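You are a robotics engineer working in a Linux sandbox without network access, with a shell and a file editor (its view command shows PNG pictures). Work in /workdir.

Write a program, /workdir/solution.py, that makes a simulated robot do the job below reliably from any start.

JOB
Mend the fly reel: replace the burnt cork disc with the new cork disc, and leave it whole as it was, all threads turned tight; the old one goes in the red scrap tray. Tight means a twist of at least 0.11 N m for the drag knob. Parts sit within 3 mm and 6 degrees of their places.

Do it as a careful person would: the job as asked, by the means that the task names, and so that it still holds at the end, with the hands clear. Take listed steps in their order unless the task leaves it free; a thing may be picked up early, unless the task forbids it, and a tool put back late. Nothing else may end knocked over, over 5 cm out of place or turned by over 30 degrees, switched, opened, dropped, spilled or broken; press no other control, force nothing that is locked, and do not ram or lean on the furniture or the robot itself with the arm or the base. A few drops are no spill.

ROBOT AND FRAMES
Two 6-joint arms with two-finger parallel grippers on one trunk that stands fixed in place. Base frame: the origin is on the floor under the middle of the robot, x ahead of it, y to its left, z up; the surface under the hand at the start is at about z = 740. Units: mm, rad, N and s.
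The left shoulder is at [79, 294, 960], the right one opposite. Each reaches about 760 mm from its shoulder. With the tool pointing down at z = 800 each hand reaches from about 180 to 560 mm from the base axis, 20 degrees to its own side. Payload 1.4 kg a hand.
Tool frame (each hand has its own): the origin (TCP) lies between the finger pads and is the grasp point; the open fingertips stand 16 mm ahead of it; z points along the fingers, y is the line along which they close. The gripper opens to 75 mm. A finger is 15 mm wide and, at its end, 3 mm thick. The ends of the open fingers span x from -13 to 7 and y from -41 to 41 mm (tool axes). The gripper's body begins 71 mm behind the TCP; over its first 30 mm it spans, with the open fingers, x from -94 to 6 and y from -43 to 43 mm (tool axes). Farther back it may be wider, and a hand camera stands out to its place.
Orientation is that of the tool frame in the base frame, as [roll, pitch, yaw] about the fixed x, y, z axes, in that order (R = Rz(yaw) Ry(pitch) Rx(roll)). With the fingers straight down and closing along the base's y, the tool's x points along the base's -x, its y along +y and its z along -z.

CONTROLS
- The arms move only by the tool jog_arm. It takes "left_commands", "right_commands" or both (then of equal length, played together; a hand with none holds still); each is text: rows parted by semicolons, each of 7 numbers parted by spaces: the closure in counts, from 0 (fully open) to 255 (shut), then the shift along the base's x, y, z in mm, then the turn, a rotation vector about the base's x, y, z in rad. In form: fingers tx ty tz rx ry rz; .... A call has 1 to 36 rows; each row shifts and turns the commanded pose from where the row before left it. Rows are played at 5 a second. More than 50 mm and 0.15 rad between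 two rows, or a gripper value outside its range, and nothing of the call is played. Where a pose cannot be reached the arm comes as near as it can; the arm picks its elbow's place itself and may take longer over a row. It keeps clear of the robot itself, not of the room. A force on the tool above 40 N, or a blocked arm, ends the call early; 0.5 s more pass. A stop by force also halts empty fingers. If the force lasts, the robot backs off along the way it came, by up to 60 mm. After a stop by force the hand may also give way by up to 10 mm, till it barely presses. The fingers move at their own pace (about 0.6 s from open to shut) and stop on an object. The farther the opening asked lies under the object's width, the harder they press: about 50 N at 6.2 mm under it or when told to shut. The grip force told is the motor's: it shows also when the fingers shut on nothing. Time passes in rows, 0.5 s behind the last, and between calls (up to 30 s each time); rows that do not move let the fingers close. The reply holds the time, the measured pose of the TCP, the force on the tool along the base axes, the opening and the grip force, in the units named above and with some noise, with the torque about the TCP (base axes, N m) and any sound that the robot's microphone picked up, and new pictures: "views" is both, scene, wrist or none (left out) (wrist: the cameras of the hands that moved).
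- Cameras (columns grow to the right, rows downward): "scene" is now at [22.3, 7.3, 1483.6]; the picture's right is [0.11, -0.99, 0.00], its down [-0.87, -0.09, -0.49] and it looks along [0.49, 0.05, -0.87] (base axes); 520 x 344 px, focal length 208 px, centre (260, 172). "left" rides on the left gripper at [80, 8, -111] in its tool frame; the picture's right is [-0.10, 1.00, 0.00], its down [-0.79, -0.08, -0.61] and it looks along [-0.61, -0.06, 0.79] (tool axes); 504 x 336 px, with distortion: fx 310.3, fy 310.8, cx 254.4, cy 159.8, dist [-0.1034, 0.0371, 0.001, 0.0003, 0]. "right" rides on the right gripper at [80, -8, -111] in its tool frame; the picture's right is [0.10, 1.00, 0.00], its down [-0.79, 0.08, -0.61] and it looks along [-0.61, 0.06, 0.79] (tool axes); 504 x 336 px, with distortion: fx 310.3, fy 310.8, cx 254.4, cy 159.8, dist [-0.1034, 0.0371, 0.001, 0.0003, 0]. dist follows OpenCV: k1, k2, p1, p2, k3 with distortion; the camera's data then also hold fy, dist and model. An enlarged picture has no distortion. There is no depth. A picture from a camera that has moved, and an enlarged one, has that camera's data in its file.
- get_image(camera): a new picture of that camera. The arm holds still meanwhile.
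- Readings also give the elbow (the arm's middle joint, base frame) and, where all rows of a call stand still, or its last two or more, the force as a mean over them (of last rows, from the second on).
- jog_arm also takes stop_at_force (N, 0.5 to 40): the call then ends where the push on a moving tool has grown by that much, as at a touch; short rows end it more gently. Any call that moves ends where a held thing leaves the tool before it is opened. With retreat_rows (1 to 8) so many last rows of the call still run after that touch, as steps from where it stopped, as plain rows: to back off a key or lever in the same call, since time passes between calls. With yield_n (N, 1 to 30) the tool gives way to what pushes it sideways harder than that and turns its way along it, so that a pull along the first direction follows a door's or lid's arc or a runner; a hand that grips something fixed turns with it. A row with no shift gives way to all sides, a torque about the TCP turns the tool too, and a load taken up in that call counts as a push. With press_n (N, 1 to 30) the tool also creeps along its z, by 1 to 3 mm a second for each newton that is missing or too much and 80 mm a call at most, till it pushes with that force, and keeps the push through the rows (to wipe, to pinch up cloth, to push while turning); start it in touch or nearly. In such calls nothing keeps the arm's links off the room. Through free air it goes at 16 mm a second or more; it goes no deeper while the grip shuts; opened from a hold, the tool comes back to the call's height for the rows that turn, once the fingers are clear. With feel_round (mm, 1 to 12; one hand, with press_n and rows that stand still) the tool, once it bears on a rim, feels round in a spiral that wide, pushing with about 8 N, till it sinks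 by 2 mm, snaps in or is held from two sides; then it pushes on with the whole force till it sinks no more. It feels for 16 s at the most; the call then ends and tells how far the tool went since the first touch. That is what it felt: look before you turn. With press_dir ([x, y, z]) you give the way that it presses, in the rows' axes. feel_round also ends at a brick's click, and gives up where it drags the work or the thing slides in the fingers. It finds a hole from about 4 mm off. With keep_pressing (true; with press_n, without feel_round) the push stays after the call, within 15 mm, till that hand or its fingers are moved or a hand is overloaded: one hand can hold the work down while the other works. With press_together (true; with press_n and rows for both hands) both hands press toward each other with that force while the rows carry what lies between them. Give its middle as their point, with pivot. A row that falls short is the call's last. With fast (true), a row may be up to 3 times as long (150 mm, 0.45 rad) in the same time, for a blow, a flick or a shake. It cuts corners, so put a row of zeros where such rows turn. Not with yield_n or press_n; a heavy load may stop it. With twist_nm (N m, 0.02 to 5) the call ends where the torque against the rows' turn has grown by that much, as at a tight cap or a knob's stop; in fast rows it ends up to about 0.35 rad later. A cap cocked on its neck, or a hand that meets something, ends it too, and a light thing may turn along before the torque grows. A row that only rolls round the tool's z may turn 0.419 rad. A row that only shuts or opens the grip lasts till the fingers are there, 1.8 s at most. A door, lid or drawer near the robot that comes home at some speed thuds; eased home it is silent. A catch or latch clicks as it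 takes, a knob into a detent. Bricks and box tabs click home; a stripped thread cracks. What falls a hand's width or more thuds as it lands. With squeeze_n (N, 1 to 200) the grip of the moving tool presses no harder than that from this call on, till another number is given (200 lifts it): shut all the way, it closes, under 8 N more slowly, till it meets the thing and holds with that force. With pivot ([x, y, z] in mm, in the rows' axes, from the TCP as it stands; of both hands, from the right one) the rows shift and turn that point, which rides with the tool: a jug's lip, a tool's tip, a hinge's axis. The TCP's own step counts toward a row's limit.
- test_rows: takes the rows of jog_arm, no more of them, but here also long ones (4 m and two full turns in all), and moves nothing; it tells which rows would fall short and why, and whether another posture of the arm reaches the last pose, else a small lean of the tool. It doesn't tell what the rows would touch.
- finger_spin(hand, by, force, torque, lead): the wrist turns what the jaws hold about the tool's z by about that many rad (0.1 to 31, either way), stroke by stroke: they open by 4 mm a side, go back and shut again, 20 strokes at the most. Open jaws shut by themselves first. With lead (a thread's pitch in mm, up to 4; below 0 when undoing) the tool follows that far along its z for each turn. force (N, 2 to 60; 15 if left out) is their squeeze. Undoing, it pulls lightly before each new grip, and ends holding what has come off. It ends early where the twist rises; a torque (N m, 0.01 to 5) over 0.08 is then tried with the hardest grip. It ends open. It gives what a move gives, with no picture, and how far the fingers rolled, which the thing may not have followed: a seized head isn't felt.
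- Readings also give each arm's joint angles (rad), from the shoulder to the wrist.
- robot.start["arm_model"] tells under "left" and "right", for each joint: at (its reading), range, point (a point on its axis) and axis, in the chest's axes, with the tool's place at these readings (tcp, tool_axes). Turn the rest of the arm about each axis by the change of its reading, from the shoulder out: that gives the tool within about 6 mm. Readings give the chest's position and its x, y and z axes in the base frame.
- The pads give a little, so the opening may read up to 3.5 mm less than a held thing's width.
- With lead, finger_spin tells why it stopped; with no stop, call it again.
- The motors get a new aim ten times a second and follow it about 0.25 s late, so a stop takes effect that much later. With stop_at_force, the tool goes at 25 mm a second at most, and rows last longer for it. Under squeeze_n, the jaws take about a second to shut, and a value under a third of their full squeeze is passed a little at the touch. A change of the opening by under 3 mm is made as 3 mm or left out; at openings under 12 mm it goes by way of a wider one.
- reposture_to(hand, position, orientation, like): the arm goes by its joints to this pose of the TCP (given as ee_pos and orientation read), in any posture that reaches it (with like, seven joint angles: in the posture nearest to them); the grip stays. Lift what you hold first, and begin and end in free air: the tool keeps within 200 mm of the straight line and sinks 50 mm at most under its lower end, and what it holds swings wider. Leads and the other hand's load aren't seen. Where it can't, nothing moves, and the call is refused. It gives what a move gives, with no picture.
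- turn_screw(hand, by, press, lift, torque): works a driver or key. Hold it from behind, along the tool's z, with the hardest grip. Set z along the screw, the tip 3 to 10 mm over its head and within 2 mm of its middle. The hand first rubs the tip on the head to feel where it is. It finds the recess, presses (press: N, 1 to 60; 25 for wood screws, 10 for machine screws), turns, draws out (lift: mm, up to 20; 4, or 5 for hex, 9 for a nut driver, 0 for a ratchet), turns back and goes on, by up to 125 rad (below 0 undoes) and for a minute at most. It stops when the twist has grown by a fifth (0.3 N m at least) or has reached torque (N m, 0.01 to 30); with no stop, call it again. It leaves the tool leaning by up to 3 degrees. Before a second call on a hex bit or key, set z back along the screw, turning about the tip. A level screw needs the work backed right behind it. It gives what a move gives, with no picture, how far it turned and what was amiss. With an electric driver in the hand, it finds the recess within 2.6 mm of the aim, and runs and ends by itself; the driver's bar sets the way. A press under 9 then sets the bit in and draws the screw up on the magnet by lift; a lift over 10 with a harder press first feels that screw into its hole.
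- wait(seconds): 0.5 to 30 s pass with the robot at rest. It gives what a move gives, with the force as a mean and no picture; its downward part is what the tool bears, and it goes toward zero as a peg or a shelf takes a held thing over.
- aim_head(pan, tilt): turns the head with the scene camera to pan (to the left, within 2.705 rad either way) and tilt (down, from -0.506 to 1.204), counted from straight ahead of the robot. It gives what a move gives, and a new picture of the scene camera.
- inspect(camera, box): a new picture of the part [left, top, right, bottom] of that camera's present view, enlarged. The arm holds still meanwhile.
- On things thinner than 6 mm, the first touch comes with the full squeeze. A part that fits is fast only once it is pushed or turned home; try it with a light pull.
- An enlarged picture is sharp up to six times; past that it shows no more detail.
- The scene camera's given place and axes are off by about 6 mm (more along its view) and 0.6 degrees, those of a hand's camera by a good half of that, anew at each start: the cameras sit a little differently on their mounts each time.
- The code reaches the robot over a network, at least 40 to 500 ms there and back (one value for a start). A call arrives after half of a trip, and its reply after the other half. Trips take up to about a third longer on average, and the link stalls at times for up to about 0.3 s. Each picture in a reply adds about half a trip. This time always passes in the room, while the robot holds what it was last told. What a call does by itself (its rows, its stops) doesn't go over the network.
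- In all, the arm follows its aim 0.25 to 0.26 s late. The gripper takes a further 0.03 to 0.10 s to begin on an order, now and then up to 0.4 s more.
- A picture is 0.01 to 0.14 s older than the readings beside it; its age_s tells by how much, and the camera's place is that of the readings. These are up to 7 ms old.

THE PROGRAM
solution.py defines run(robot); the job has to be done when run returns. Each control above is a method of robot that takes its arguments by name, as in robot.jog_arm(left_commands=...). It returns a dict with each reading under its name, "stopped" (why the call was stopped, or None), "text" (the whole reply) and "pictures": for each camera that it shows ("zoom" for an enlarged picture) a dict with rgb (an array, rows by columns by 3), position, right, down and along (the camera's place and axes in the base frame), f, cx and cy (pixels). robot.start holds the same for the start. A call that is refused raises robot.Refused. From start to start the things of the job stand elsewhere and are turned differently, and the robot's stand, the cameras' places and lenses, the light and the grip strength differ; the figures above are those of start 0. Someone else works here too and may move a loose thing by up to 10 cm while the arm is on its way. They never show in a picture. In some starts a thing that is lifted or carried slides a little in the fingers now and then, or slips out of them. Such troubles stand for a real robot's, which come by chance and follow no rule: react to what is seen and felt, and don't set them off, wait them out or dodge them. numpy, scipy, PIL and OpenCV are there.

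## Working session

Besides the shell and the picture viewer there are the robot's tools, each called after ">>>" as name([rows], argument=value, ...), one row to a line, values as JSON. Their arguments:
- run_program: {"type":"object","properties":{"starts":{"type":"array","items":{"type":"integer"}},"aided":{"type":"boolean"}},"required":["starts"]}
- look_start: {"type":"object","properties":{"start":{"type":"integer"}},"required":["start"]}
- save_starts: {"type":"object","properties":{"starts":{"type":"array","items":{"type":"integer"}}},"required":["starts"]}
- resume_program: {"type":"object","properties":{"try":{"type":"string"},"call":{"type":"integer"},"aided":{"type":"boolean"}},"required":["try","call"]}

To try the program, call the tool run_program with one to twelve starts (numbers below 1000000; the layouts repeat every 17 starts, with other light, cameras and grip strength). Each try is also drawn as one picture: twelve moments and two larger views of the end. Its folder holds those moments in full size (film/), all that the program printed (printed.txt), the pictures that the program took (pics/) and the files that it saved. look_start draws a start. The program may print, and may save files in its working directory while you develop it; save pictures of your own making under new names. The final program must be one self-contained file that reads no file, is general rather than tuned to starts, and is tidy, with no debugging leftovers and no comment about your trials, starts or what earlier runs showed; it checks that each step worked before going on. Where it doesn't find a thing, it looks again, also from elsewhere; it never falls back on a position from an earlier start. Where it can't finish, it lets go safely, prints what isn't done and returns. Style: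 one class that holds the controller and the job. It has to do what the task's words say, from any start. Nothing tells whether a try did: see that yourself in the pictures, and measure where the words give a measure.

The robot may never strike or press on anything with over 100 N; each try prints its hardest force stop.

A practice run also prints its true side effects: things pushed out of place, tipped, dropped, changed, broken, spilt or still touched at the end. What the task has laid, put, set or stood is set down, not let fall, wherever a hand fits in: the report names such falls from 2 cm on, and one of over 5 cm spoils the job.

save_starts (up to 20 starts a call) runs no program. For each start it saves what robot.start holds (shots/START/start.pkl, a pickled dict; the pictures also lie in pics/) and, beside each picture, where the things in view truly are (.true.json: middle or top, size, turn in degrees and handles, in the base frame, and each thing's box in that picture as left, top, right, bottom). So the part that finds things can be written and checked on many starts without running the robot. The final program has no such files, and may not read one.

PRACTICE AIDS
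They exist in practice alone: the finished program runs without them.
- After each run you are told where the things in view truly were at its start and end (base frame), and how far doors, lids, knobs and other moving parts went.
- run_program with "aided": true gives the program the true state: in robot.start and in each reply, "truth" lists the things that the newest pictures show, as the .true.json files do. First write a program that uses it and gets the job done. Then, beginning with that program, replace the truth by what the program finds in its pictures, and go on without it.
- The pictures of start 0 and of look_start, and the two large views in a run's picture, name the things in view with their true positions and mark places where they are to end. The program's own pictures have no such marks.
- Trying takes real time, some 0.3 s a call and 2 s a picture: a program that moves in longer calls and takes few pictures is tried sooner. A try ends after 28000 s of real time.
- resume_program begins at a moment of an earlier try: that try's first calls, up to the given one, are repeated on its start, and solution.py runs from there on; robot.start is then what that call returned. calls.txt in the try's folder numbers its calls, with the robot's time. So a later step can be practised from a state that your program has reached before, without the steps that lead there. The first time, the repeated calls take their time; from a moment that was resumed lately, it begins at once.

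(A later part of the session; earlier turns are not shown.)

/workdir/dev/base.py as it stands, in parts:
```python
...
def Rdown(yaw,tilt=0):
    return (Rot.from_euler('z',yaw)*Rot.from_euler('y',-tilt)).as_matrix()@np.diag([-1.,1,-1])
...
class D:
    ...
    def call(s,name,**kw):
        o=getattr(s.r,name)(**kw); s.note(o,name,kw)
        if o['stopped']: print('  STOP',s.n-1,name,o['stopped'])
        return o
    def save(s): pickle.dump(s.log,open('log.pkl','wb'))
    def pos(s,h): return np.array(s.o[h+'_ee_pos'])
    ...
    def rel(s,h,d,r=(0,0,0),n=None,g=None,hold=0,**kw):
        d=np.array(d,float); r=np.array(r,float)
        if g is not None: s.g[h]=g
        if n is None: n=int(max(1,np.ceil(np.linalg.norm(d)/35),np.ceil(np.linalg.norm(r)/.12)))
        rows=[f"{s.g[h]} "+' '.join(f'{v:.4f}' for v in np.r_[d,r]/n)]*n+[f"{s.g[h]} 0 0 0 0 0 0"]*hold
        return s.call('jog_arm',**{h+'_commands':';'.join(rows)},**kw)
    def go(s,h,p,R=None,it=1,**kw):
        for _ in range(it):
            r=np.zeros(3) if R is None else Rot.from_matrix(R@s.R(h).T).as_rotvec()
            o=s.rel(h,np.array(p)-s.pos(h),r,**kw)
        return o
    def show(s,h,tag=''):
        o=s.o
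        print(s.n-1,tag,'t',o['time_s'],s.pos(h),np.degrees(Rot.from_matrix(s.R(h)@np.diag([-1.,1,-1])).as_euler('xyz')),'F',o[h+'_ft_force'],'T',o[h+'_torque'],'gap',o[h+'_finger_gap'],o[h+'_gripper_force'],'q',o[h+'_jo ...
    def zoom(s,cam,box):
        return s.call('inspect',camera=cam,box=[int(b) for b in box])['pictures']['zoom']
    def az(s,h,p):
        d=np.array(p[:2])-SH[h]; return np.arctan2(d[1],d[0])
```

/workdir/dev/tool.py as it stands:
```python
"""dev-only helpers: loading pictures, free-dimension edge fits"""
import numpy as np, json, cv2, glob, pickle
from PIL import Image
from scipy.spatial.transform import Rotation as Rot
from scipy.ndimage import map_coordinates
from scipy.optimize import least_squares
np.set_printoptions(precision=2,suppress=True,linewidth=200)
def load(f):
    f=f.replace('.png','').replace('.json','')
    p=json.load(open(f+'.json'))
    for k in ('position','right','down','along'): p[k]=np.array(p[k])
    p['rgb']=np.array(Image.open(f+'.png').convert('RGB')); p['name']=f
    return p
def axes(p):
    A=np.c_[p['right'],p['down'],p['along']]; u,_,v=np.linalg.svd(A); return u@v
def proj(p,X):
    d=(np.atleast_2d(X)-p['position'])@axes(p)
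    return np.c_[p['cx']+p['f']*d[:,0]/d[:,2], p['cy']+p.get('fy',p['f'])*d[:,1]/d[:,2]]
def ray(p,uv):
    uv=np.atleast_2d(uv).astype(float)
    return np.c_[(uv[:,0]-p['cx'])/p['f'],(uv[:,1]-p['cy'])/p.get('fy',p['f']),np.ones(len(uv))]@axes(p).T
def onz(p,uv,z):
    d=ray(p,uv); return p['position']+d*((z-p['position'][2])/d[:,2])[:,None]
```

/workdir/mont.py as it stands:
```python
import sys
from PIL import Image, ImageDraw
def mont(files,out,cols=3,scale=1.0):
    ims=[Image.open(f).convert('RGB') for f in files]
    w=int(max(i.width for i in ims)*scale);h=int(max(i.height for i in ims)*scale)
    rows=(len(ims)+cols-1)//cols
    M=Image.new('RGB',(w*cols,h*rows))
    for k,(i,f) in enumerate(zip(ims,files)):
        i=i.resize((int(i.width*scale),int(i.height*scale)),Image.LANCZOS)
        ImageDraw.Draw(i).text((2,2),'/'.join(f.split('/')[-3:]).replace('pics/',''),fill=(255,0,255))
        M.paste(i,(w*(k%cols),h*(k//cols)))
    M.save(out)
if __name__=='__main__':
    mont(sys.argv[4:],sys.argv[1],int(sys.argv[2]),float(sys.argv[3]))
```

```bash
cd /workdir; cat > dev/ba.py <<'E'
"""dev-only: bundle adjustment of part dimensions"""
from tool import *
def circ(x,y,r,z,n,a0=0,a1=2*np.pi):
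    a=a0+(np.arange(n)+.5)*(a1-a0)/n
    return np.c_[x+r*np.cos(a),y+r*np.sin(a),np.full(n,z)],np.c_[-np.sin(a),np.cos(a),np.zeros(n)]
def hidden(P,eye,solids,eps=.25):
    h=np.zeros(len(P),bool); d=eye-P
    for x,y,r,z0,z1 in solids:
        o=P[:,:2]-[x,y]; a=(d[:,:2]**2).sum(1)+1e-9; b=(o*d[:,:2]).sum(1); c=(o**2).sum(1)-(r-eps)**2
        q=b*b-a*c; s=np.sqrt(np.maximum(q,0))
        ta=(z0+eps-P[:,2])/d[:,2]; tb=(z1-eps-P[:,2])/d[:,2]
        lo=np.maximum.reduce([(-b-s)/a,np.minimum(ta,tb),np.zeros(len(P))]); hi=np.minimum.reduce([(-b+s)/a,np.maximum(ta,tb),np.ones(len(P))])
        h|=(q>0)&(hi>lo)
    return h
def sides(x,y,r,z0,z1,eye,n):
    v=eye[:2]-[x,y]; D=np.linalg.norm(v); a=np.arctan2(v[1],v[0]); b=np.arccos(min(1,r/D))
    z=z0+(np.arange(n)+.5)*(z1-z0)/n
    P=np.vstack([np.c_[np.full(n,x+r*np.cos(a+s*b)),np.full(n,y+r*np.sin(a+s*b)),z] for s in(-1,1)])
    return P,np.tile([0,0,1.],(2*n,1))
def pts(model,dm,eye):
    cur,sol,sid=model(dm)
    L=[circ(*c) for c in cur]+[sides(*s[:5],eye,s[5]) for s in sid]
    return np.vstack([l[0] for l in L]),np.vstack([l[1] for l in L]),sol,np.concatenate([np.full(len(l[0]),i) for i,l in enumerate(L)])
def pose(v): return Rot.from_euler('zxy',[v[5],v[3],v[4]]).as_matrix(),v[:3]
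def project(model,dm,p,v):
    R,t=pose(v); eye=(p['position']-t)@R
    P,T,sol,ids=pts(model,dm,eye)
    return P,T,sol,eye,proj(p,P@R.T+t),ids
def match(model,dm,p,v,rng):
    P,T,sol,eye,uv,ids=project(model,dm,p,v); R,t=pose(v)
    tv=proj(p,(P+.1*T)@R.T+t)-uv; n=np.c_[-tv[:,1],tv[:,0]]; n/=np.linalg.norm(n,axis=1)[:,None]
    H,W=p['rgb'].shape[:2]
    ok=~hidden(P,eye,sol)&(uv[:,0]>3)&(uv[:,0]<W-4)&(uv[:,1]>3)&(uv[:,1]<H-4)
    if 'g' not in p:
        im=cv2.GaussianBlur(np.sqrt(p['rgb'].astype(np.float32)*255),(0,0),.8); p['g']=(cv2.Sobel(im,-1,1,0)/8,cv2.Sobel(im,-1,0,1)/8)
    s=np.arange(-rng,rng+.01,.25)
    X=(uv[:,None,:]+s[None,:,None]*n[:,None,:]-.5).astype(np.float32)
    gx,gy=[cv2.remap(g,X[...,0],X[...,1],cv2.INTER_CUBIC,borderMode=cv2.BORDER_REPLICATE) for g in p['g']]
    gn=np.linalg.norm(gx*n[:,None,0,None]+gy*n[:,None,1,None],axis=2); gt=np.linalg.norm(gx*n[:,None,1,None]-gy*n[:,None,0,None],axis=2)
    pk=np.zeros_like(gn,bool); pk[:,1:-1]=(gn[:,1:-1]>=gn[:,:-2])&(gn[:,1:-1]>gn[:,2:])
    sc=np.where(pk&(gn>2*gt)&(gn>2.5),np.minimum(gn,15)*np.exp(-.5*(s/(rng*.6))**2),0)
    k=sc.argmax(1); ok&=sc.max(1)>0
    return ok,uv+s[k][:,None]*n,n
def solve(model,dm,free,pics,V,rngs=(10,6,4,3,2,2),mask=None,verbose=True):
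    dm=dict(dm); V=np.array(V,float); mask=np.ones(6,bool) if mask is None else np.array(mask,bool)
    for it,rng in enumerate(rngs):
        M=[match(model,dm,p,v,rng) for p,v in zip(pics,V)]
        fr=free if it>0 else []
        def un(x):
            d=dict(dm); d.update(zip(fr,x[:len(fr)])); W=V.copy(); W[:,mask]=x[len(fr):].reshape(len(V),-1); return d,W
        def res(x):
            d,W=un(x)
            return np.concatenate([((project(model,d,p,v)[4]-m[1])*m[2]).sum(1)[m[0]] for p,v,m in zip(pics,W,M)]+[.05*(x[:len(fr)]-[dm[k] for k in fr]),(2*(W-V)[:,3:]).ravel()])
        r=least_squares(res,np.r_[[dm[k] for k in fr],V[:,mask].ravel()],loss='cauchy',f_scale=rng/5,x_scale='jac',max_nfev=12)
        dm,V=un(r.x)
    if verbose: print('med',np.median(abs(r.fun)).round(2),'n',len(r.fun),{k:round(float(dm[k]),2) for k in free})
    return dm,V
def draw(model,dm,p,v,s=2):
    P,T,sol,eye,uv,ids=project(model,dm,p,v); im=cv2.resize(p['rgb'],None,fx=s,fy=s,interpolation=cv2.INTER_CUBIC)
    for u in uv[~hidden(P,eye,sol)]:
        if abs(u).max()<5000: cv2.circle(im,(int(u[0]*s),int(u[1]*s)),1,(255,0,255),-1)
    return im
def sheet(ims,f,cols=3):
    h=max(i.shape[0] for i in ims);w=max(i.shape[1] for i in ims); M=np.zeros((h*((len(ims)+cols-1)//cols),w*cols,3),np.uint8)
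    for k,i in enumerate(ims): M[h*(k//cols):h*(k//cols)+i.shape[0],w*(k%cols):w*(k%cols)+i.shape[1]]=i
    Image.fromarray(M).save(f)
E
cat > dev/fit1.py <<'E'
from ba import *
def model(d):
    cur=[(0,0,46,0,120),(0,0,d['rhub'],d['zhub'],50),(0,0,d['rcap'],d['zcap'],40),(0,0,d['rk'],d['zk'],40),(d['xw'],0,d['rw'],d['zw'],16),(0,0,d['rb'],d['zb'],120),(0,0,46,d['zl'],100),(d['xh'],0,d['rh'],d['zh'],16)]
    cur+=[(d['R']*np.cos(a),d['R']*np.sin(a),d['r'],0,16) for a in np.radians(18+36*np.arange(10))]
    sol=[(0,0,46,-3,0),(0,0,46,-27,d['zl']),(0,0,42,-27,0),(0,0,d['rhub'],0,d['zhub']),(0,0,14,d['zhub']+3,d['zk']),(d['xh'],0,6,0,17),(d['xw'],0,d['rw'],0,d['zw'])]
    return cur,sol,[(0,0,d['rhub'],0,d['zhub'],6),(0,0,14,17,28,6)]
dm=dict(rhub=17,zhub=12,rcap=9,zcap=30,rk=13.5,zk=29.5,xw=-36,rw=4.3,zw=4,rb=52,zb=-33,zl=-24,xh=35,rh=5.5,zh=16,R=34.5,r=4.7)
pics=[load(f) for f in sorted(glob.glob('/workdir/runs/003_start0/pics/*zoom.png'))[:9]]+[load('/workdir/runs/002_start0/pics/007_zoom')]
V=[]
for p in pics:
    hsv=cv2.cvtColor(p['rgb'],cv2.COLOR_RGB2HSV); m=((hsv[...,0]>20)&(hsv[...,0]<45)&(hsv[...,2]>120)&(hsv[...,0]>28)).astype(np.uint8)
    n,l,st,c=cv2.connectedComponentsWithStats(m); c=c[1:][(st[1:,4]>80)&(st[1:,4]<1500)]
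    X=onz(p,c,776)[:,:2]
    r=least_squares(lambda x:np.linalg.norm(X-x,axis=1)-34.5,[378,4],loss='cauchy')
    V.append([*r.x,776,0,0,np.radians(-111)])
dm,V=solve(model,dm,[],pics,V,rngs=(10,8,6,4))
dm,V=solve(model,dm,list(dm),pics,V,rngs=(5,5,4,3,2,2))
for v,p in zip(V,pics):
    R,t=pose(v); R0=Rot.from_euler('z',-111,degrees=True).as_matrix()
    E=R0@R.T; ctrue=E@(p['position']-t)+[378,4,776]
    print(p['name'][-8:],'obj err',t-[378,4,776],'cam rot err',np.degrees(Rot.from_matrix(E).as_rotvec()),'cam pos err',ctrue-p['position'])
sheet([draw(model,dm,p,v,1.5) for p,v in zip(pics,V)][:9:2]+[draw(model,dm,pics[-1],V[-1],1.5)],'/tmp/a.png',2)
E
cd dev; time python3 fit1.py
```

```text
med 0.55 n 4148 {}
med 0.26 n 3991 {'rhub': 17.06, 'zhub': 11.72, 'rcap': 9.1, 'zcap': 30.81, 'rk': 12.94, 'zk': 30.82, 'xw': -35.68, 'rw': 4.65, 'zw': 3.24, 'rb': 52.25, 'zb': -32.78, 'zl': -24.38, 'xh': 35.0, 'rh': 5.5, 'zh': 16.0, 'R': 35.12, 'r': 5.55}
062_zoom obj err [-1.62 11.21  0.7 ] cam rot err [-2.24 -2.71  3.09] cam pos err [-10.77  -6.42  -5.47]
064_zoom obj err [-0.28 10.31  0.11] cam rot err [-2.27 -2.59  3.03] cam pos err [-10.39  -6.45  -4.8 ]
067_zoom obj err [-0.99  8.32  0.25] cam rot err [-2.14 -2.56  2.99] cam pos err [-7.19 -6.28 -4.36]
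069_zoom obj err [ 0.16 10.43  0.38] cam rot err [-2.11 -2.63  3.17] cam pos err [-12.24  -4.89  -3.82]
071_zoom obj err [ 0.63 10.97  0.52] cam rot err [-2.27 -2.58  2.85] cam pos err [-11.    -7.04  -5.23]
074_zoom obj err [-1.46 13.77 -7.  ] cam rot err [ 2.86  4.07 -4.06] cam pos err [ 17.4  -16.45  15.55]
076_zoom obj err [ 0.01 10.84  0.26] cam rot err [-2.2  -2.67  2.91] cam pos err [-10.8   -7.15  -5.04]
078_zoom obj err [-2.17 13.4   0.46] cam rot err [-2.18 -2.77  2.97] cam pos err [-11.89  -7.35  -5.15]
080_zoom obj err [-0.16 10.9   0.13] cam rot err [-2.29 -2.58  2.98] cam pos err [-10.49  -6.91  -4.85]
007_zoom obj err [ 1.59 10.97  2.69] cam rot err [-0.45  0.06  0.26] cam pos err [-0.84 -7.06 -2.28]
real	0m41.813s
user	0m51.884s
sys	0m0.164s
```

View /tmp/a.png

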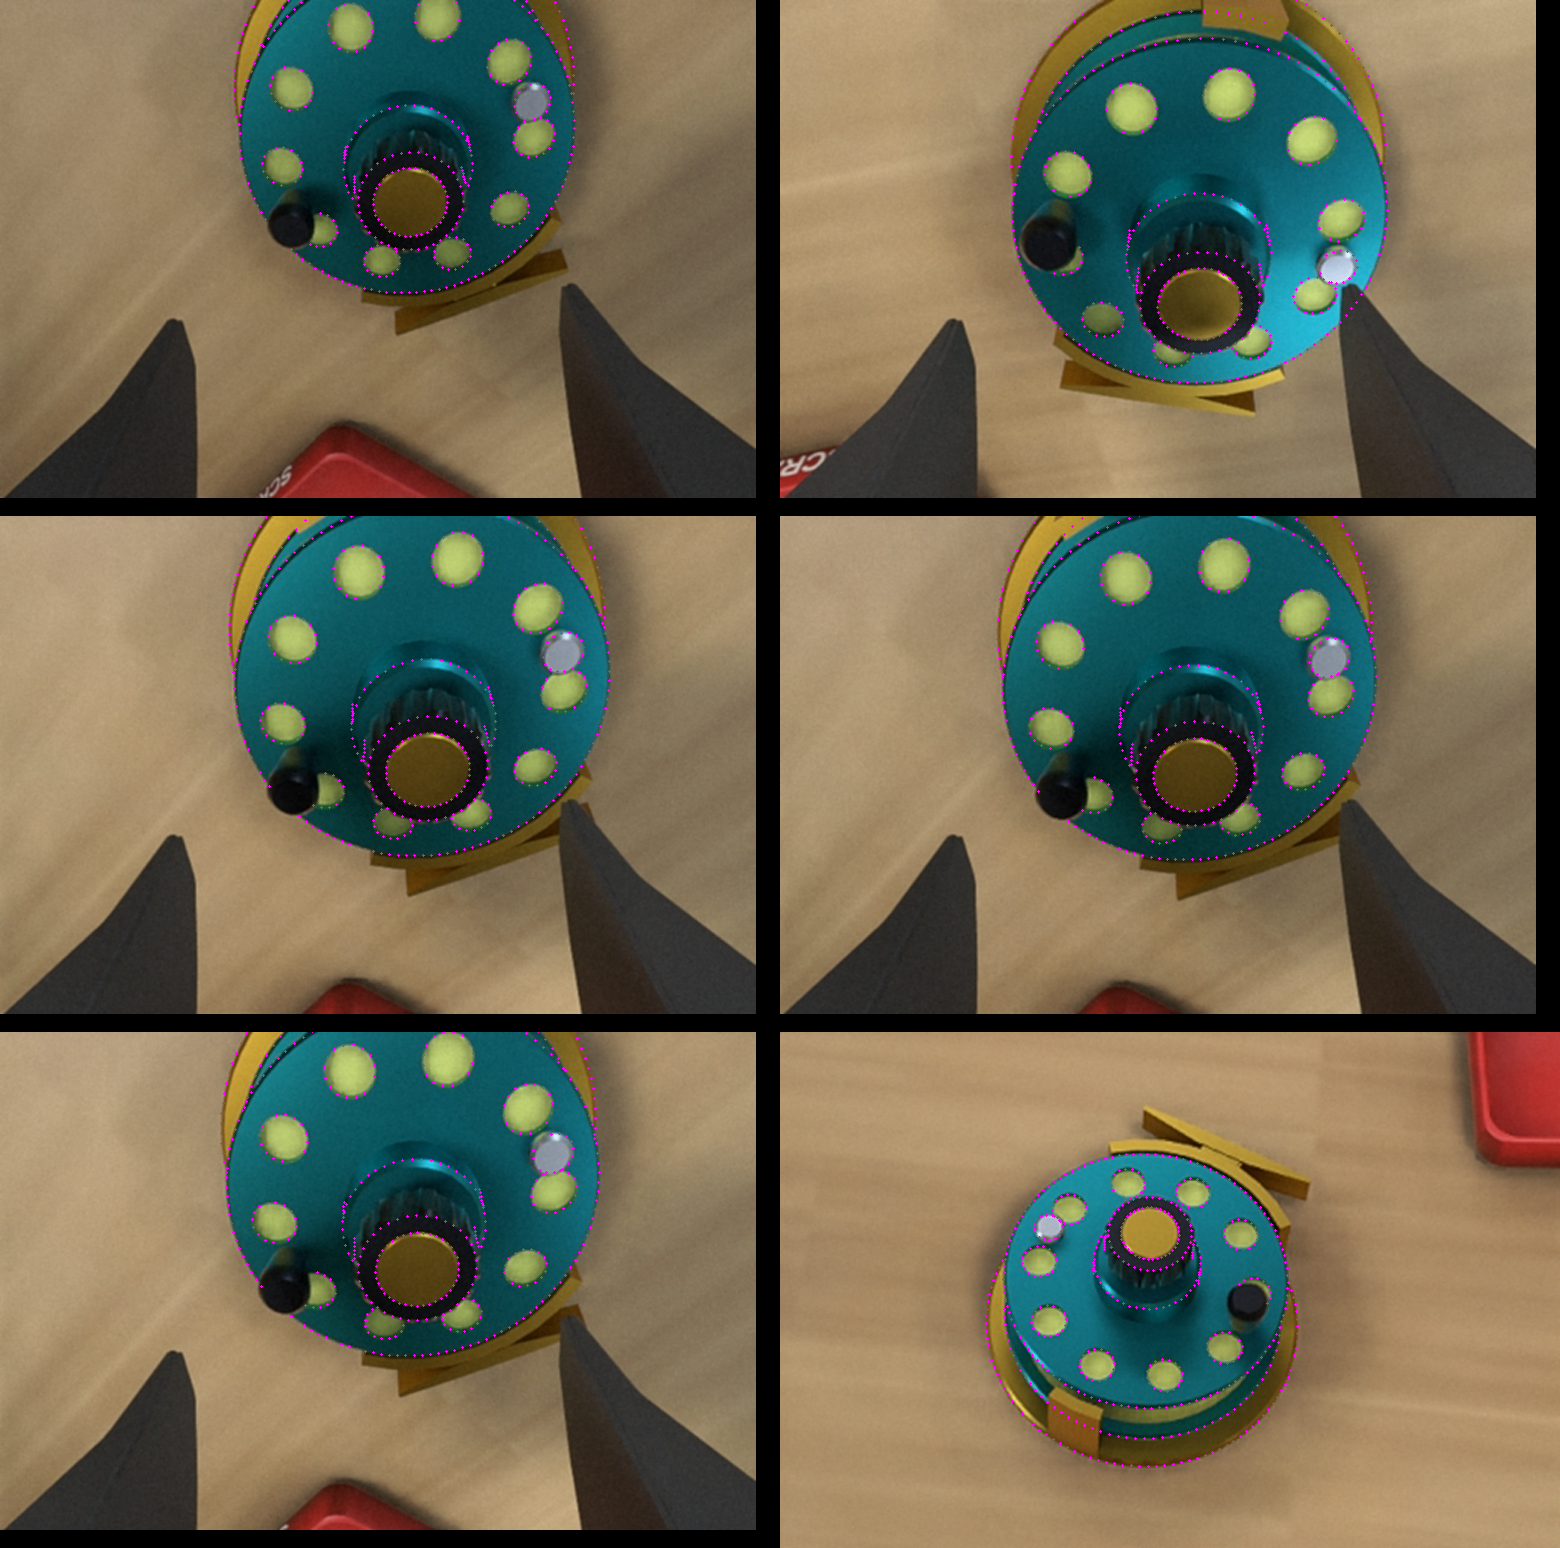

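```bash
cd /workdir
cat > dev/fit0.py <<'E'
import cv2
def axes(p):
    u,_,v=np.linalg.svd(np.c_[p['right'],p['down'],p['along']]); return u@v
def project(p,X):
    d=(np.atleast_2d(X)-p['position'])@axes(p)
    return np.c_[p['cx']+p['f']*d[:,0]/d[:,2], p['cy']+p['f']*d[:,1]/d[:,2]]
def hidden(P,eye,solids,eps=.25):
    h=np.zeros(len(P),bool); d=eye-P
    for x,y,r,z0,z1 in solids:
        o=P[:,:2]-[x,y]; a=(d[:,:2]**2).sum(1)+1e-9; b=(o*d[:,:2]).sum(1); c=(o**2).sum(1)-(r-eps)**2
        q=b*b-a*c; s=np.sqrt(np.maximum(q,0))
        ta=(z0+eps-P[:,2])/d[:,2]; tb=(z1-eps-P[:,2])/d[:,2]
        lo=np.maximum.reduce([(-b-s)/a,np.minimum(ta,tb),np.zeros(len(P))]); hi=np.minimum.reduce([(-b+s)/a,np.maximum(ta,tb),np.ones(len(P))])
        h|=(q>0)&(hi>lo)
    return h
def edges(model,p,R,t):
    eye=(p['position']-t)@R; k=p['f']/np.linalg.norm(eye)/5
    P=[];T=[]
    for x,y,r,z in model['rings']:
        n=int(np.clip(2*np.pi*r*k,10,200)); a=np.arange(n)*2*np.pi/n
        P.append(np.c_[x+r*np.cos(a),y+r*np.sin(a),np.full(n,z)]); T.append(np.c_[-np.sin(a),np.cos(a),np.zeros(n)])
    P=np.vstack(P);T=np.vstack(T); v=~hidden(P,eye,model['solids'])
    X=P[v]@R.T+t; uv=project(p,X); tv=project(p,X+.1*T[v]@R.T)-uv
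    return X,uv,np.c_[-tv[:,1],tv[:,0]]/np.linalg.norm(tv,axis=1)[:,None]
def grads(p):
    if 'g' not in p:
        im=cv2.GaussianBlur(np.sqrt(p['rgb'].astype(np.float32)*255),(0,0),.8); p['g']=(cv2.Sobel(im,-1,1,0)/8,cv2.Sobel(im,-1,0,1)/8)
    return p['g']
def refine(p,model,R,t,rngs=(8,6,4,3,2,2),sig=(10,10,10,.05,.05,.1)):
    H,W=p['rgb'].shape[:2]; A=axes(p); x=np.zeros(6); pri=np.diag(1/np.array(sig)**2)
    for rng in rngs:
        X,uv,n=edges(model,p,R,t)
        ok=(uv[:,0]>3)&(uv[:,0]<W-4)&(uv[:,1]>3)&(uv[:,1]<H-4); X,uv,n=X[ok],uv[ok],n[ok]
        if len(X)<10: return R,t,0
        s=np.arange(-rng,rng+.01,.25); Q=(uv[:,None,:]+s[None,:,None]*n[:,None,:]-.5).astype(np.float32)
        gx,gy=[cv2.remap(g,Q[...,0],Q[...,1],cv2.INTER_CUBIC,borderMode=cv2.BORDER_REPLICATE) for g in grads(p)]
        gn=np.linalg.norm(gx*n[:,None,0,None]+gy*n[:,None,1,None],axis=2); gt=np.linalg.norm(gx*n[:,None,1,None]-gy*n[:,None,0,None],axis=2)
        pk=np.zeros_like(gn,bool); pk[:,1:-1]=(gn[:,1:-1]>=gn[:,:-2])&(gn[:,1:-1]>gn[:,2:])
        sc=np.where(pk&(gn>2*gt)&(gn>2.5),np.minimum(gn,15)*np.exp(-.5*(s/(rng*.6))**2),0)
        d=s[sc.argmax(1)]; f=sc.max(1)>0
        c=(X-p['position'])@A
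        Jx=(np.c_[n,-(n*c[:,:2]).sum(1)/c[:,2]]*(p['f']/c[:,2:]))@A.T
        J=np.c_[Jx,np.cross(X-t,Jx)]; dx=np.zeros(6)
        for _ in range(6):
            w=f/(1+((d-J@dx)/(rng/4))**2)
            dx=np.linalg.solve(J.T@(J*w[:,None])+pri,J.T@(w*d)-pri@x)
        x+=dx; t=t+dx[:3]; R=Rot.from_rotvec(dx[3:]).as_matrix()@R
    return R,t,float(np.mean(f&(abs(d-J@dx)<1)))
def search(p,model,R,t,mm,scales=(.96,1,1.04)):
    gx,gy=grads(p); H,W=gx.shape[:2]
    D=np.linalg.norm(t-p['position']); r=int(mm*p['f']/D); maps=[]
    for a in np.arange(12)*np.pi/12:
        gn=np.linalg.norm(gx*np.cos(a)+gy*np.sin(a),axis=2); gt=np.linalg.norm(gy*np.cos(a)-gx*np.sin(a),axis=2)
        m=np.clip((gn-2*gt)/6,0,1).astype(np.float32)
        maps.append(np.pad(cv2.GaussianBlur(cv2.dilate(m,np.ones((3,3))),(0,0),1.5),2*r))
    best=(-1,)
    for k in scales:
        tk=p['position']+(t-p['position'])*k; X,uv,n=edges(model,p,R,tk); S=np.zeros((2*r+1,2*r+1),np.float32)
        for (u,v),b in zip(uv.astype(int),np.round(np.arctan2(n[:,1],n[:,0])*12/np.pi).astype(int)%12):
            if -r<=u<W+r and -r<=v<H+r: S+=maps[b][v+r:v+3*r+1,u+r:u+3*r+1]
        S/=len(uv); j,i=np.unravel_index(S.argmax(),S.shape)
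        if S[j,i]>best[0]:
            A=axes(p); z=(tk-p['position'])@A[:,2]; best=(S[j,i],tk+A[:,:2]@[i-r,j-r]*z/p['f'])
    return best[1],best[0]
SPOOL=dict(rings=[(0,0,46,0),(0,0,17,11.7),(-35.6,0,4.6,3.2)]+[(35*np.cos(a),35*np.sin(a),5.5,0) for a in np.radians(18+36*np.arange(10))],
  solids=[(0,0,46,-3,0),(0,0,46,-27,-24.4),(0,0,42,-27,0),(0,0,17,0,11.7),(35,0,6,0,17),(-35.6,0,4.6,0,3.2)])
REEL=dict(rings=SPOOL['rings']+[(0,0,9.1,30.5),(0,0,52,-32.8)],solids=SPOOL['solids']+[(0,0,14,15,30)])
def align(Rt,up):
    z=-Rt[:,2]; v=np.cross(z,up); return Rot.from_rotvec(v/np.linalg.norm(v)*np.arcsin(np.linalg.norm(v))).as_matrix()@Rt
E
cat > dev/e2.py <<'E'
def run(robot):
    d=D(robot)
    try:
        c=np.array([378,4,776.]); h='left'; a=d.az(h,c); b=d.az('right',c)
        d.go('right',[300,-200,950],Rdown(b,.5))
        d.go('right',c+[-75*np.cos(b),-75*np.sin(b),30],Rdown(b,.75)); d.show('right')
        d.zoom('right',[102,0,402,200])
        d.go(h,c+[0,0,75],Rdown(a))
        R=Rot.from_euler('z',-111,degrees=True).as_matrix(); t=c
        for z in (60,55,55):
            p=d.zoom(h,[102,0,402,200])
            t,sc=search(p,REEL,R,t,20); R,t,q=refine(p,REEL,R,t)
            print(t,sc,q,'in tool',(t-d.pos(h))@d.R(h),R[:,2]@d.R(h))
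            d.go(h,t+R[:,2]*z,align(d.R(h),R[:,2])); d.show(h)
        d.zoom('right',[0,0,504,336])
        d.zoom('right',[130,60,380,226])
        d.go(h,t+R[:,2]*32,align(d.R(h),R[:,2]),g=100,hold=2); d.show(h)
        p=d.zoom(h,[102,0,402,200]); R,t,q=refine(p,REEL,R,t)
        print(t,q,'in tool',(t-d.pos(h))@d.R(h),R[:,2]@d.R(h))
        d.zoom('right',[130,60,380,226])
        d.rel(h,[0,0,0],g=255,hold=3,squeeze_n=20); d.show(h)
        p=d.zoom(h,[102,0,402,200]); R,t,q=refine(p,REEL,R,t)
        print(t,q,'in tool',(t-d.pos(h))@d.R(h),R[:,2]@d.R(h))
        d.zoom('right',[130,60,380,226])
        o=d.call('finger_spin',hand=h,by=-1.0,force=30,lead=-1); print(o['text'][:600]); d.show(h)
        d.zoom(h,[102,0,402,200]); d.zoom('right',[130,60,380,226])
    finally: d.save()
E
cat dev/base.py dev/fit0.py dev/e2.py > solution.py
```

```text
(no output)
```

>>> run_program(starts=[0], aided=true)

```text
start 0: the program ran to its end; ended at 31 s after 21 calls; force stops 0; side effects: none; picture: runs/004_start0/film.png
truly, at the start (base frame, mm): reel frame middle [383.0, 2.0, 769.0], turned -111.0 degrees; new cork disc middle [434.0, 373.0, 760.0], turned -114.0 degrees; reel spool middle [378.0, 4.0, 771.0], turned -111.0 degrees; drag knob middle [378.0, 4.0, 797.0], turned -111.0 degrees; red scrap tray top [499.0, -157.0, 744.0], turned 96.0 degrees; reel service board middle [474.0, 309.0, 750.0], turned -114.0 degrees; scrap tray middle [499.0, -157.0, 751.0], turned -84.0 degrees; leaflet middle [713.0, 116.0, 873.0], turned -90.0 degrees
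truly, at the end (base frame, mm): reel frame middle [370.0, 13.0, 769.0], turned -59.0 degrees; new cork disc middle [434.0, 373.0, 760.0], turned -114.0 degrees; reel spool middle [364.0, 10.0, 771.0], turned -59.0 degrees; drag knob middle [364.0, 10.0, 797.0], turned -59.0 degrees; red scrap tray top [499.0, -157.0, 744.0], turned 96.0 degrees; scrap tray middle [499.0, -157.0, 751.0], turned -84.0 degrees; reel service board middle [474.0, 309.0, 750.0], turned -114.0 degrees; leaflet middle [713.0, 116.0, 873.0], turned -90.0 degrees
2  t 4.4 [322.7 -48.  805.8] [  0.44 -43.2   43.41] F [0.4, -1.2, 4.0] T [-0.01, 0.11, 0.01] gap 75.1 0.0 q [0.764, 0.248, 0.0, 2.512, -0.372, 1.569, 0.005]
[373.9   13.5  776.58] 0.74585503 0.7746835443037975 in tool [ 3.03 -9.91 81.53] [-0.06  0.03 -1.  ]
6  t 7.8 [377.    5.9 843.1] [ -1.12   2.69 -42.72] F [-5.6, 10.8, 3.4] T [-0.46, -0.04, -0.08] gap 74.7 0.1 q [0.742, 0.965, 0.0, 0.962, 1.26, 1.552, -0.003]
[375.34  12.43 777.25] 0.8953597 0.8056872037914692 in tool [ 2.55  4.96 65.96] [-0.02 -0.01 -1.  ]
8  t 9.1 [379.1   3.8 833.8] [ -0.89   2.58 -42.6 ] F [7.5, -3.7, 4.3] T [-0.36, 0.14, -0.01] gap 74.9 0.1 q [0.742, 0.986, 0.0, 0.958, 1.244, 1.555, 0.0]
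[376.71  12.55 777.44] 0.8852343 0.753393665158371 in tool [ 5.13  5.71 56.57] [-0.02 -0.02 -1.  ]
10  t 10.2 [379.9   8.9 829.2] [  0.21   3.5  -42.49] F [3.8, -0.4, 3.2] T [-0.24, 0.26, 0.11] gap 74.9 0.1 q [0.74, 0.997, 0.0, 0.962, 1.244, 1.574, -0.002]
13  t 11.7 [374.2  14.3 800.8] [  0.49   5.39 -42.72] F [2.4, -0.5, 1.0] T [-0.06, -0.05, 0.03] gap 45.7 0.1 q [0.742, 1.03, 0.0, 1.023, 1.183, 1.58, -0.003]
[377.23  10.82 777.89] 0.6673151750972762 in tool [-6.71 -0.69 22.38] [ 0.03  0.01 -1.  ]
16  t 14.3 [373.6  14.1 799. ] [  0.32   5.67 -42.72] F [-1.9, 2.3, -0.1] T [-0.01, -0.06, 0.03] gap 32.9 19.8 q [0.742, 1.037, 0.0, 1.018, 1.187, 1.576, -0.003]
[376.13   8.74 777.38] 0.6134122287968442 in tool [-7.61 -2.34 20.96] [ 0.03  0.01 -1.  ]
time_s: 30.2
left_ee_pos: [362.0, 17.7, 801.3]
left_orientation: [3.033, -0.075, -2.803]
left_ft_force: [-0.6, 2.7, 0.8]
left_mean force: [-1.37, 2.81, 0.81]
left_torque: [-0.47, -0.1, -0.29]
left_finger_gap: 50.9
left_gripper_force: 0.1
left_joint angles: [0.661, 0.916, 0.0, 1.236, 1.122, 1.567, 0.995]
left_elbow: [241.0, 159.1, 1121.0]
right_ee_pos: [320.8, -61.2, 795.9]
right_orientation: [-3.128, 0.712, -2.41]
right_ft_force: [2.7, -3.0, -2.1]
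right_mean force: [1.67, -3.1, -2.33]
right_torque: [0.33, 0.16, 0.01]
right_finger_gap: 75.1
right_gripper_force: 0.2
right_joint angles: [0.752, 0
19  t 30.2 [362.   17.7 801.3] [ 6.22  4.3  19.4 ] F [-0.6, 2.7, 0.8] T [-0.47, -0.1, -0.29] gap 50.9 0.1 q [0.661, 0.916, 0.0, 1.236, 1.122, 1.567, 0.995]
```

```bash
cd /workdir; python3 mont.py /tmp/a.png 3 1 $(ls runs/004_start0/pics/*zoom*.png); python3 -c "
import pickle
L=pickle.load(open('runs/004_start0/log.pkl','rb'))
print(L[19][3]['text'][600:])"
```

```text
.26, 0.0, 2.522, -0.353, 1.597, 0.016]
right_elbow: [124.0, -240.0, 1214.9]
chest position: [0.1, -0.2, 959.9]
chest axes: [[1.0, 0.0, 0.0], [0.0, 1.0, 0.0], [0.0, 0.0, 1.0]]
head pan, tilt: [0.106, 1.059]
fingers rolled: -0.995
strokes: 2
```

View /tmp/a.png

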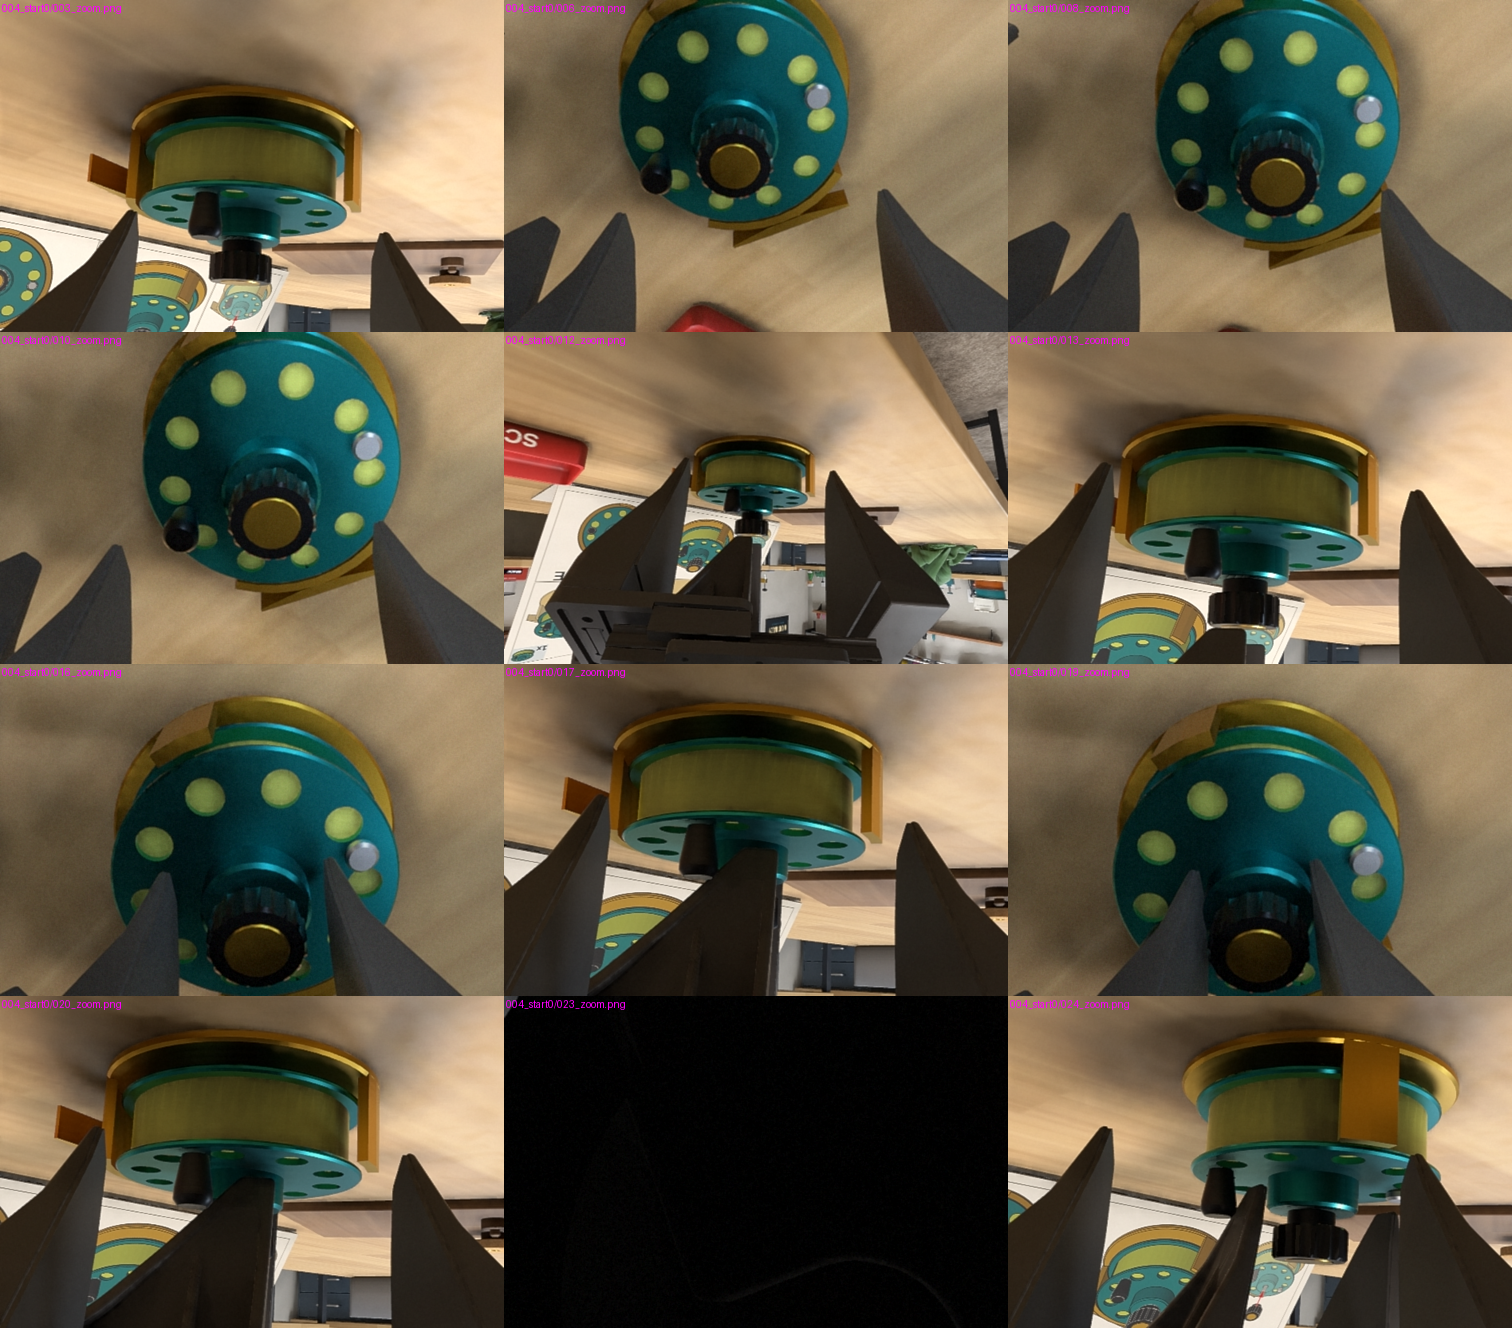

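```bash
cd /workdir
cat > dev/e3.py <<'E'
def run(robot):
    d=D(robot); out=[]
    try:
        T=d.truth['reel spool']; c=np.array(T['centre'][:2]+[776.]); R0=Rot.from_euler('z',T['yaw'],degrees=True).as_matrix()
        park={'left':[250,500,1000],'right':[250,-500,1000]}
        d.go('right',park['right']); d.go('left',park['left'])
        for h in ('left','right'):
            a=d.az(h,c); R=R0.copy(); t=c.copy()
            d.go(h,c+[0,0,130],Rdown(a))
            for z,y,tl,ro in [(70,0,0,0),(70,.5,0,0),(70,1,0,0),(70,1.6,0,0),(70,1,0,0),(70,.5,0,0),(70,0,0,0),(70,-.5,0,0),(70,-1,0,0),(70,-1.6,0,0),(70,-.8,0,0),(70,0,0,0),(120,0,0,0),(150,0,-.1,0),(70,0,0,0),(65,0,.3,0),(65,0,.55,0),(70,0,0,0),(75,0,0,.35),(75,0,0,-.35),(75,0,.3,.35),(75,0,.3,-.35),(70,0,0,0)]:
                Rt=Rdown(a+y,tl)@Rot.from_euler('x',ro).as_matrix()
                d.go(h,c+[0,0,15]-Rt[:,2]*(z-15)+Rt[:,0]*10,Rt,hold=1)
                p=d.zoom(h,[102,0,402,200])
                t,sc=search(p,REEL,R,t,25); R,t,q=refine(p,REEL,R,t)
                if q<.5: R=R0.copy(); t=c.copy()
                out.append(dict(h=h,q=q,R=R,t=t,o={k:v for k,v in d.o.items() if k not in('pictures','truth')},cam=(axes(p),p['position']),n=d.n-1))
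            d.go(h,c+[0,0,200],Rdown(a)); d.go(h,park[h],Rdown(0))
            d.go(h,[300,np.sign(park[h][1])*480,900],Rdown(0))
            for g in (0,128,200):
                d.rel(h,[0,0,0],g=g,hold=3); d.zoom(h,[130,60,380,226])
            d.rel(h,[0,0,100],g=0)
        pickle.dump(dict(out=out,c=c,R0=R0,model=robot.start['arm_model']),open('cal.pkl','wb'))
        print([round(o['q'],2) for o in out])
    finally: d.save()
E
cat dev/base.py dev/fit0.py dev/e3.py > solution.py
```

```text
(no output)
```

>>> run_program(starts=[0,2,3,9,11], aided=true)

```text
start 0: the program ran to its end; ended at 133 s after 116 calls; force stops 0; side effects: none; picture: runs/005_start0/film.png
truly, at the start (base frame, mm): reel frame middle [383.0, 2.0, 769.0], turned -111.0 degrees; new cork disc middle [434.0, 373.0, 760.0], turned -114.0 degrees; reel spool middle [378.0, 4.0, 771.0], turned -111.0 degrees; drag knob middle [378.0, 4.0, 797.0], turned -111.0 degrees; red scrap tray top [499.0, -157.0, 744.0], turned 96.0 degrees; reel service board middle [474.0, 309.0, 750.0], turned -114.0 degrees; scrap tray middle [499.0, -157.0, 751.0], turned -84.0 degrees; leaflet middle [713.0, 116.0, 873.0], turned -90.0 degrees
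truly, at the end (base frame, mm): reel frame middle [383.0, 2.0, 769.0], turned -111.0 degrees; new cork disc middle [434.0, 373.0, 760.0], turned -114.0 degrees; reel spool middle [378.0, 4.0, 771.0], turned -111.0 degrees; drag knob middle [378.0, 4.0, 797.0], turned -111.0 degrees; red scrap tray top [499.0, -157.0, 744.0], turned 96.0 degrees; reel service board middle [474.0, 309.0, 750.0], turned -114.0 degrees
[0.83, 0.83, 0.85, 0.85, 0.88, 0.84, 0.83, 0.82, 0.77, 0.81, 0.77, 0.84, 0.94, 0.96, 0.82, 0.71, 0.65, 0.84, 0.78, 0.74, 0.7, 0.68, 0.83, 0.71, 0.86, 0.88, 0.8, 0.9, 0.87, 0.84, 0.85, 0.81, 0.82, 0.87, 0.82, 0.91, 0.89, 0.82, 0.78, 0.73, 0.86, 0.85, 0.88, 0.76, 0.73, 0.84]

start 2: the program ran to its end; ended at 164 s after 116 calls; force stops 0; side effects: none; picture: runs/005_start2/film.png
truly, at the start (base frame, mm): reel frame middle [319.0, 22.0, 769.0], turned -101.0 degrees; new cork disc middle [274.0, 244.0, 760.0], turned -59.0 degrees; reel spool middle [314.0, 23.0, 771.0], turned -101.0 degrees; drag knob middle [314.0, 23.0, 797.0], turned -101.0 degrees; red scrap tray top [405.0, -223.0, 744.0], turned 77.0 degrees; scrap tray middle [405.0, -223.0, 751.0], turned -103.0 degrees; reel service board middle [349.0, 240.0, 750.0], turned -59.0 degrees; leaflet middle [593.0, 2.0, 873.0], turned -89.0 degrees
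truly, at the end (base frame, mm): reel frame middle [319.0, 22.0, 769.0], turned -101.0 degrees; new cork disc middle [274.0, 244.0, 760.0], turned -59.0 degrees; reel spool middle [314.0, 23.0, 771.0], turned -101.0 degrees; drag knob middle [314.0, 23.0, 797.0], turned -101.0 degrees; red scrap tray top [405.0, -223.0, 744.0], turned 77.0 degrees; reel service board middle [349.0, 240.0, 750.0], turned -59.0 degrees; scrap tray middle [405.0, -223.0, 751.0], turned -103.0 degrees
[0.84, 0.86, 0.87, 0.81, 0.88, 0.88, 0.84, 0.79, 0.75, 0.77, 0.83, 0.82, 0.86, 0.87, 0.84, 0.72, 0.6, 0.81, 0.82, 0.79, 0.7, 0.67, 0.85, 0.81, 0.84, 0.84, 0.82, 0.86, 0.83, 0.84, 0.84, 0.88, 0.83, 0.84, 0.84, 0.87, 0.88, 0.82, 0.79, 0.7, 0.84, 0.8, 0.84, 0.71, 0.74, 0.83]

start 3: the program ran to its end; ended at 130 s after 116 calls; force stops 0; side effects: none; picture: runs/005_start3/film.png
truly, at the start (base frame, mm): reel frame middle [331.0, -1.0, 769.0], turned -62.0 degrees; new cork disc middle [348.0, 362.0, 760.0], turned -104.0 degrees; reel spool middle [325.0, -4.0, 771.0], turned -62.0 degrees; drag knob middle [325.0, -4.0, 797.0], turned -62.0 degrees; red scrap tray top [464.0, -193.0, 744.0], turned 116.0 degrees; scrap tray middle [464.0, -193.0, 751.0], turned -64.0 degrees; reel service board middle [398.0, 306.0, 750.0], turned -104.0 degrees; leaflet middle [670.0, 26.0, 873.0], turned -95.0 degrees
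truly, at the end (base frame, mm): reel frame middle [331.0, -1.0, 769.0], turned -62.0 degrees; new cork disc middle [348.0, 362.0, 760.0], turned -104.0 degrees; reel spool middle [325.0, -4.0, 771.0], turned -62.0 degrees; drag knob middle [325.0, -4.0, 797.0], turned -62.0 degrees; red scrap tray top [464.0, -193.0, 744.0], turned 116.0 degrees; reel service board middle [398.0, 306.0, 750.0], turned -104.0 degrees; scrap tray middle [464.0, -193.0, 751.0], turned -64.0 degrees
[0.82, 0.84, 0.83, 0.85, 0.82, 0.84, 0.8, 0.86, 0.85, 0.81, 0.89, 0.84, 0.9, 0.91, 0.81, 0.6, 0.62, 0.8, 0.85, 0.77, 0.65, 0.67, 0.81, 0.86, 0.86, 0.82, 0.83, 0.82, 0.87, 0.83, 0.86, 0.81, 0.81, 0.85, 0.85, 0.86, 0.94, 0.86, 0.72, 0.68, 0.85, 0.83, 0.81, 0.71, 0.72, 0.85]

start 9: the program ran to its end; ended at 147 s after 116 calls; force stops 0; side effects: none; picture: runs/005_start9/film.png
truly, at the start (base frame, mm): reel frame middle [321.0, 7.0, 769.0], turned -74.0 degrees; new cork disc middle [358.0, 289.0, 760.0], turned -79.0 degrees; reel spool middle [315.0, 6.0, 771.0], turned -74.0 degrees; drag knob middle [315.0, 6.0, 797.0], turned -74.0 degrees; reel service board middle [427.0, 260.0, 750.0], turned -79.0 degrees; scrap tray middle [413.0, -186.0, 751.0], turned -65.0 degrees; leaflet middle [666.0, 14.0, 873.0], turned -88.0 degrees
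truly, at the end (base frame, mm): reel frame middle [321.0, 7.0, 769.0], turned -74.0 degrees; new cork disc middle [358.0, 289.0, 760.0], turned -79.0 degrees; reel spool middle [315.0, 6.0, 771.0], turned -74.0 degrees; drag knob middle [315.0, 6.0, 797.0], turned -74.0 degrees; red scrap tray top [413.0, -186.0, 744.0], turned 115.0 degrees; reel service board middle [427.0, 260.0, 750.0], turned -79.0 degrees; scrap tray middle [413.0, -186.0, 751.0], turned -65.0 degrees
[0.81, 0.82, 0.82, 0.77, 0.85, 0.77, 0.79, 0.85, 0.81, 0.71, 0.83, 0.81, 0.86, 0.83, 0.79, 0.68, 0.63, 0.83, 0.83, 0.75, 0.68, 0.7, 0.8, 0.87, 0.89, 0.91, 0.89, 0.89, 0.92, 0.9, 0.84, 0.84, 0.86, 0.89, 0.72, 0.89, 0.89, 0.88, 0.8, 0.72, 0.88, 0.81, 0.73, 0.72, 0.69, 0.9]

start 11: the program ran to its end; ended at 135 s after 116 calls; force stops 0; side effects: none; picture: runs/005_start11/film.png
truly, at the start (base frame, mm): reel frame middle [343.0, -14.0, 769.0], turned -116.0 degrees; new cork disc middle [355.0, 231.0, 760.0], turned -92.0 degrees; reel spool middle [338.0, -12.0, 771.0], turned -116.0 degrees; drag knob middle [338.0, -12.0, 797.0], turned -116.0 degrees; red scrap tray top [453.0, -364.0, 744.0], turned 59.0 degrees; reel service board middle [415.0, 187.0, 750.0], turned -92.0 degrees; scrap tray middle [453.0, -364.0, 751.0], turned -121.0 degrees; leaflet middle [671.0, -43.0, 873.0], turned -83.0 degrees
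truly, at the end (base frame, mm): reel frame middle [343.0, -14.0, 769.0], turned -116.0 degrees; new cork disc middle [355.0, 231.0, 760.0], turned -92.0 degrees; reel spool middle [338.0, -12.0, 771.0], turned -116.0 degrees; drag knob middle [338.0, -12.0, 797.0], turned -116.0 degrees; red scrap tray top [453.0, -364.0, 744.0], turned 59.0 degrees; scrap tray middle [453.0, -364.0, 751.0], turned -121.0 degrees; reel service board middle [415.0, 187.0, 750.0], turned -92.0 degrees
[0.86, 0.88, 0.89, 0.87, 0.89, 0.89, 0.86, 0.83, 0.75, 0.8, 0.8, 0.87, 0.95, 0.93, 0.84, 0.78, 0.7, 0.87, 0.8, 0.84, 0.75, 0.79, 0.86, 0.85, 0.88, 0.89, 0.87, 0.9, 0.87, 0.9, 0.86, 0.88, 0.88, 0.88, 0.85, 0.87, 0.87, 0.85, 0.72, 0.75, 0.78, 0.73, 0.84, 0.7, 0.76, 0.85]
```

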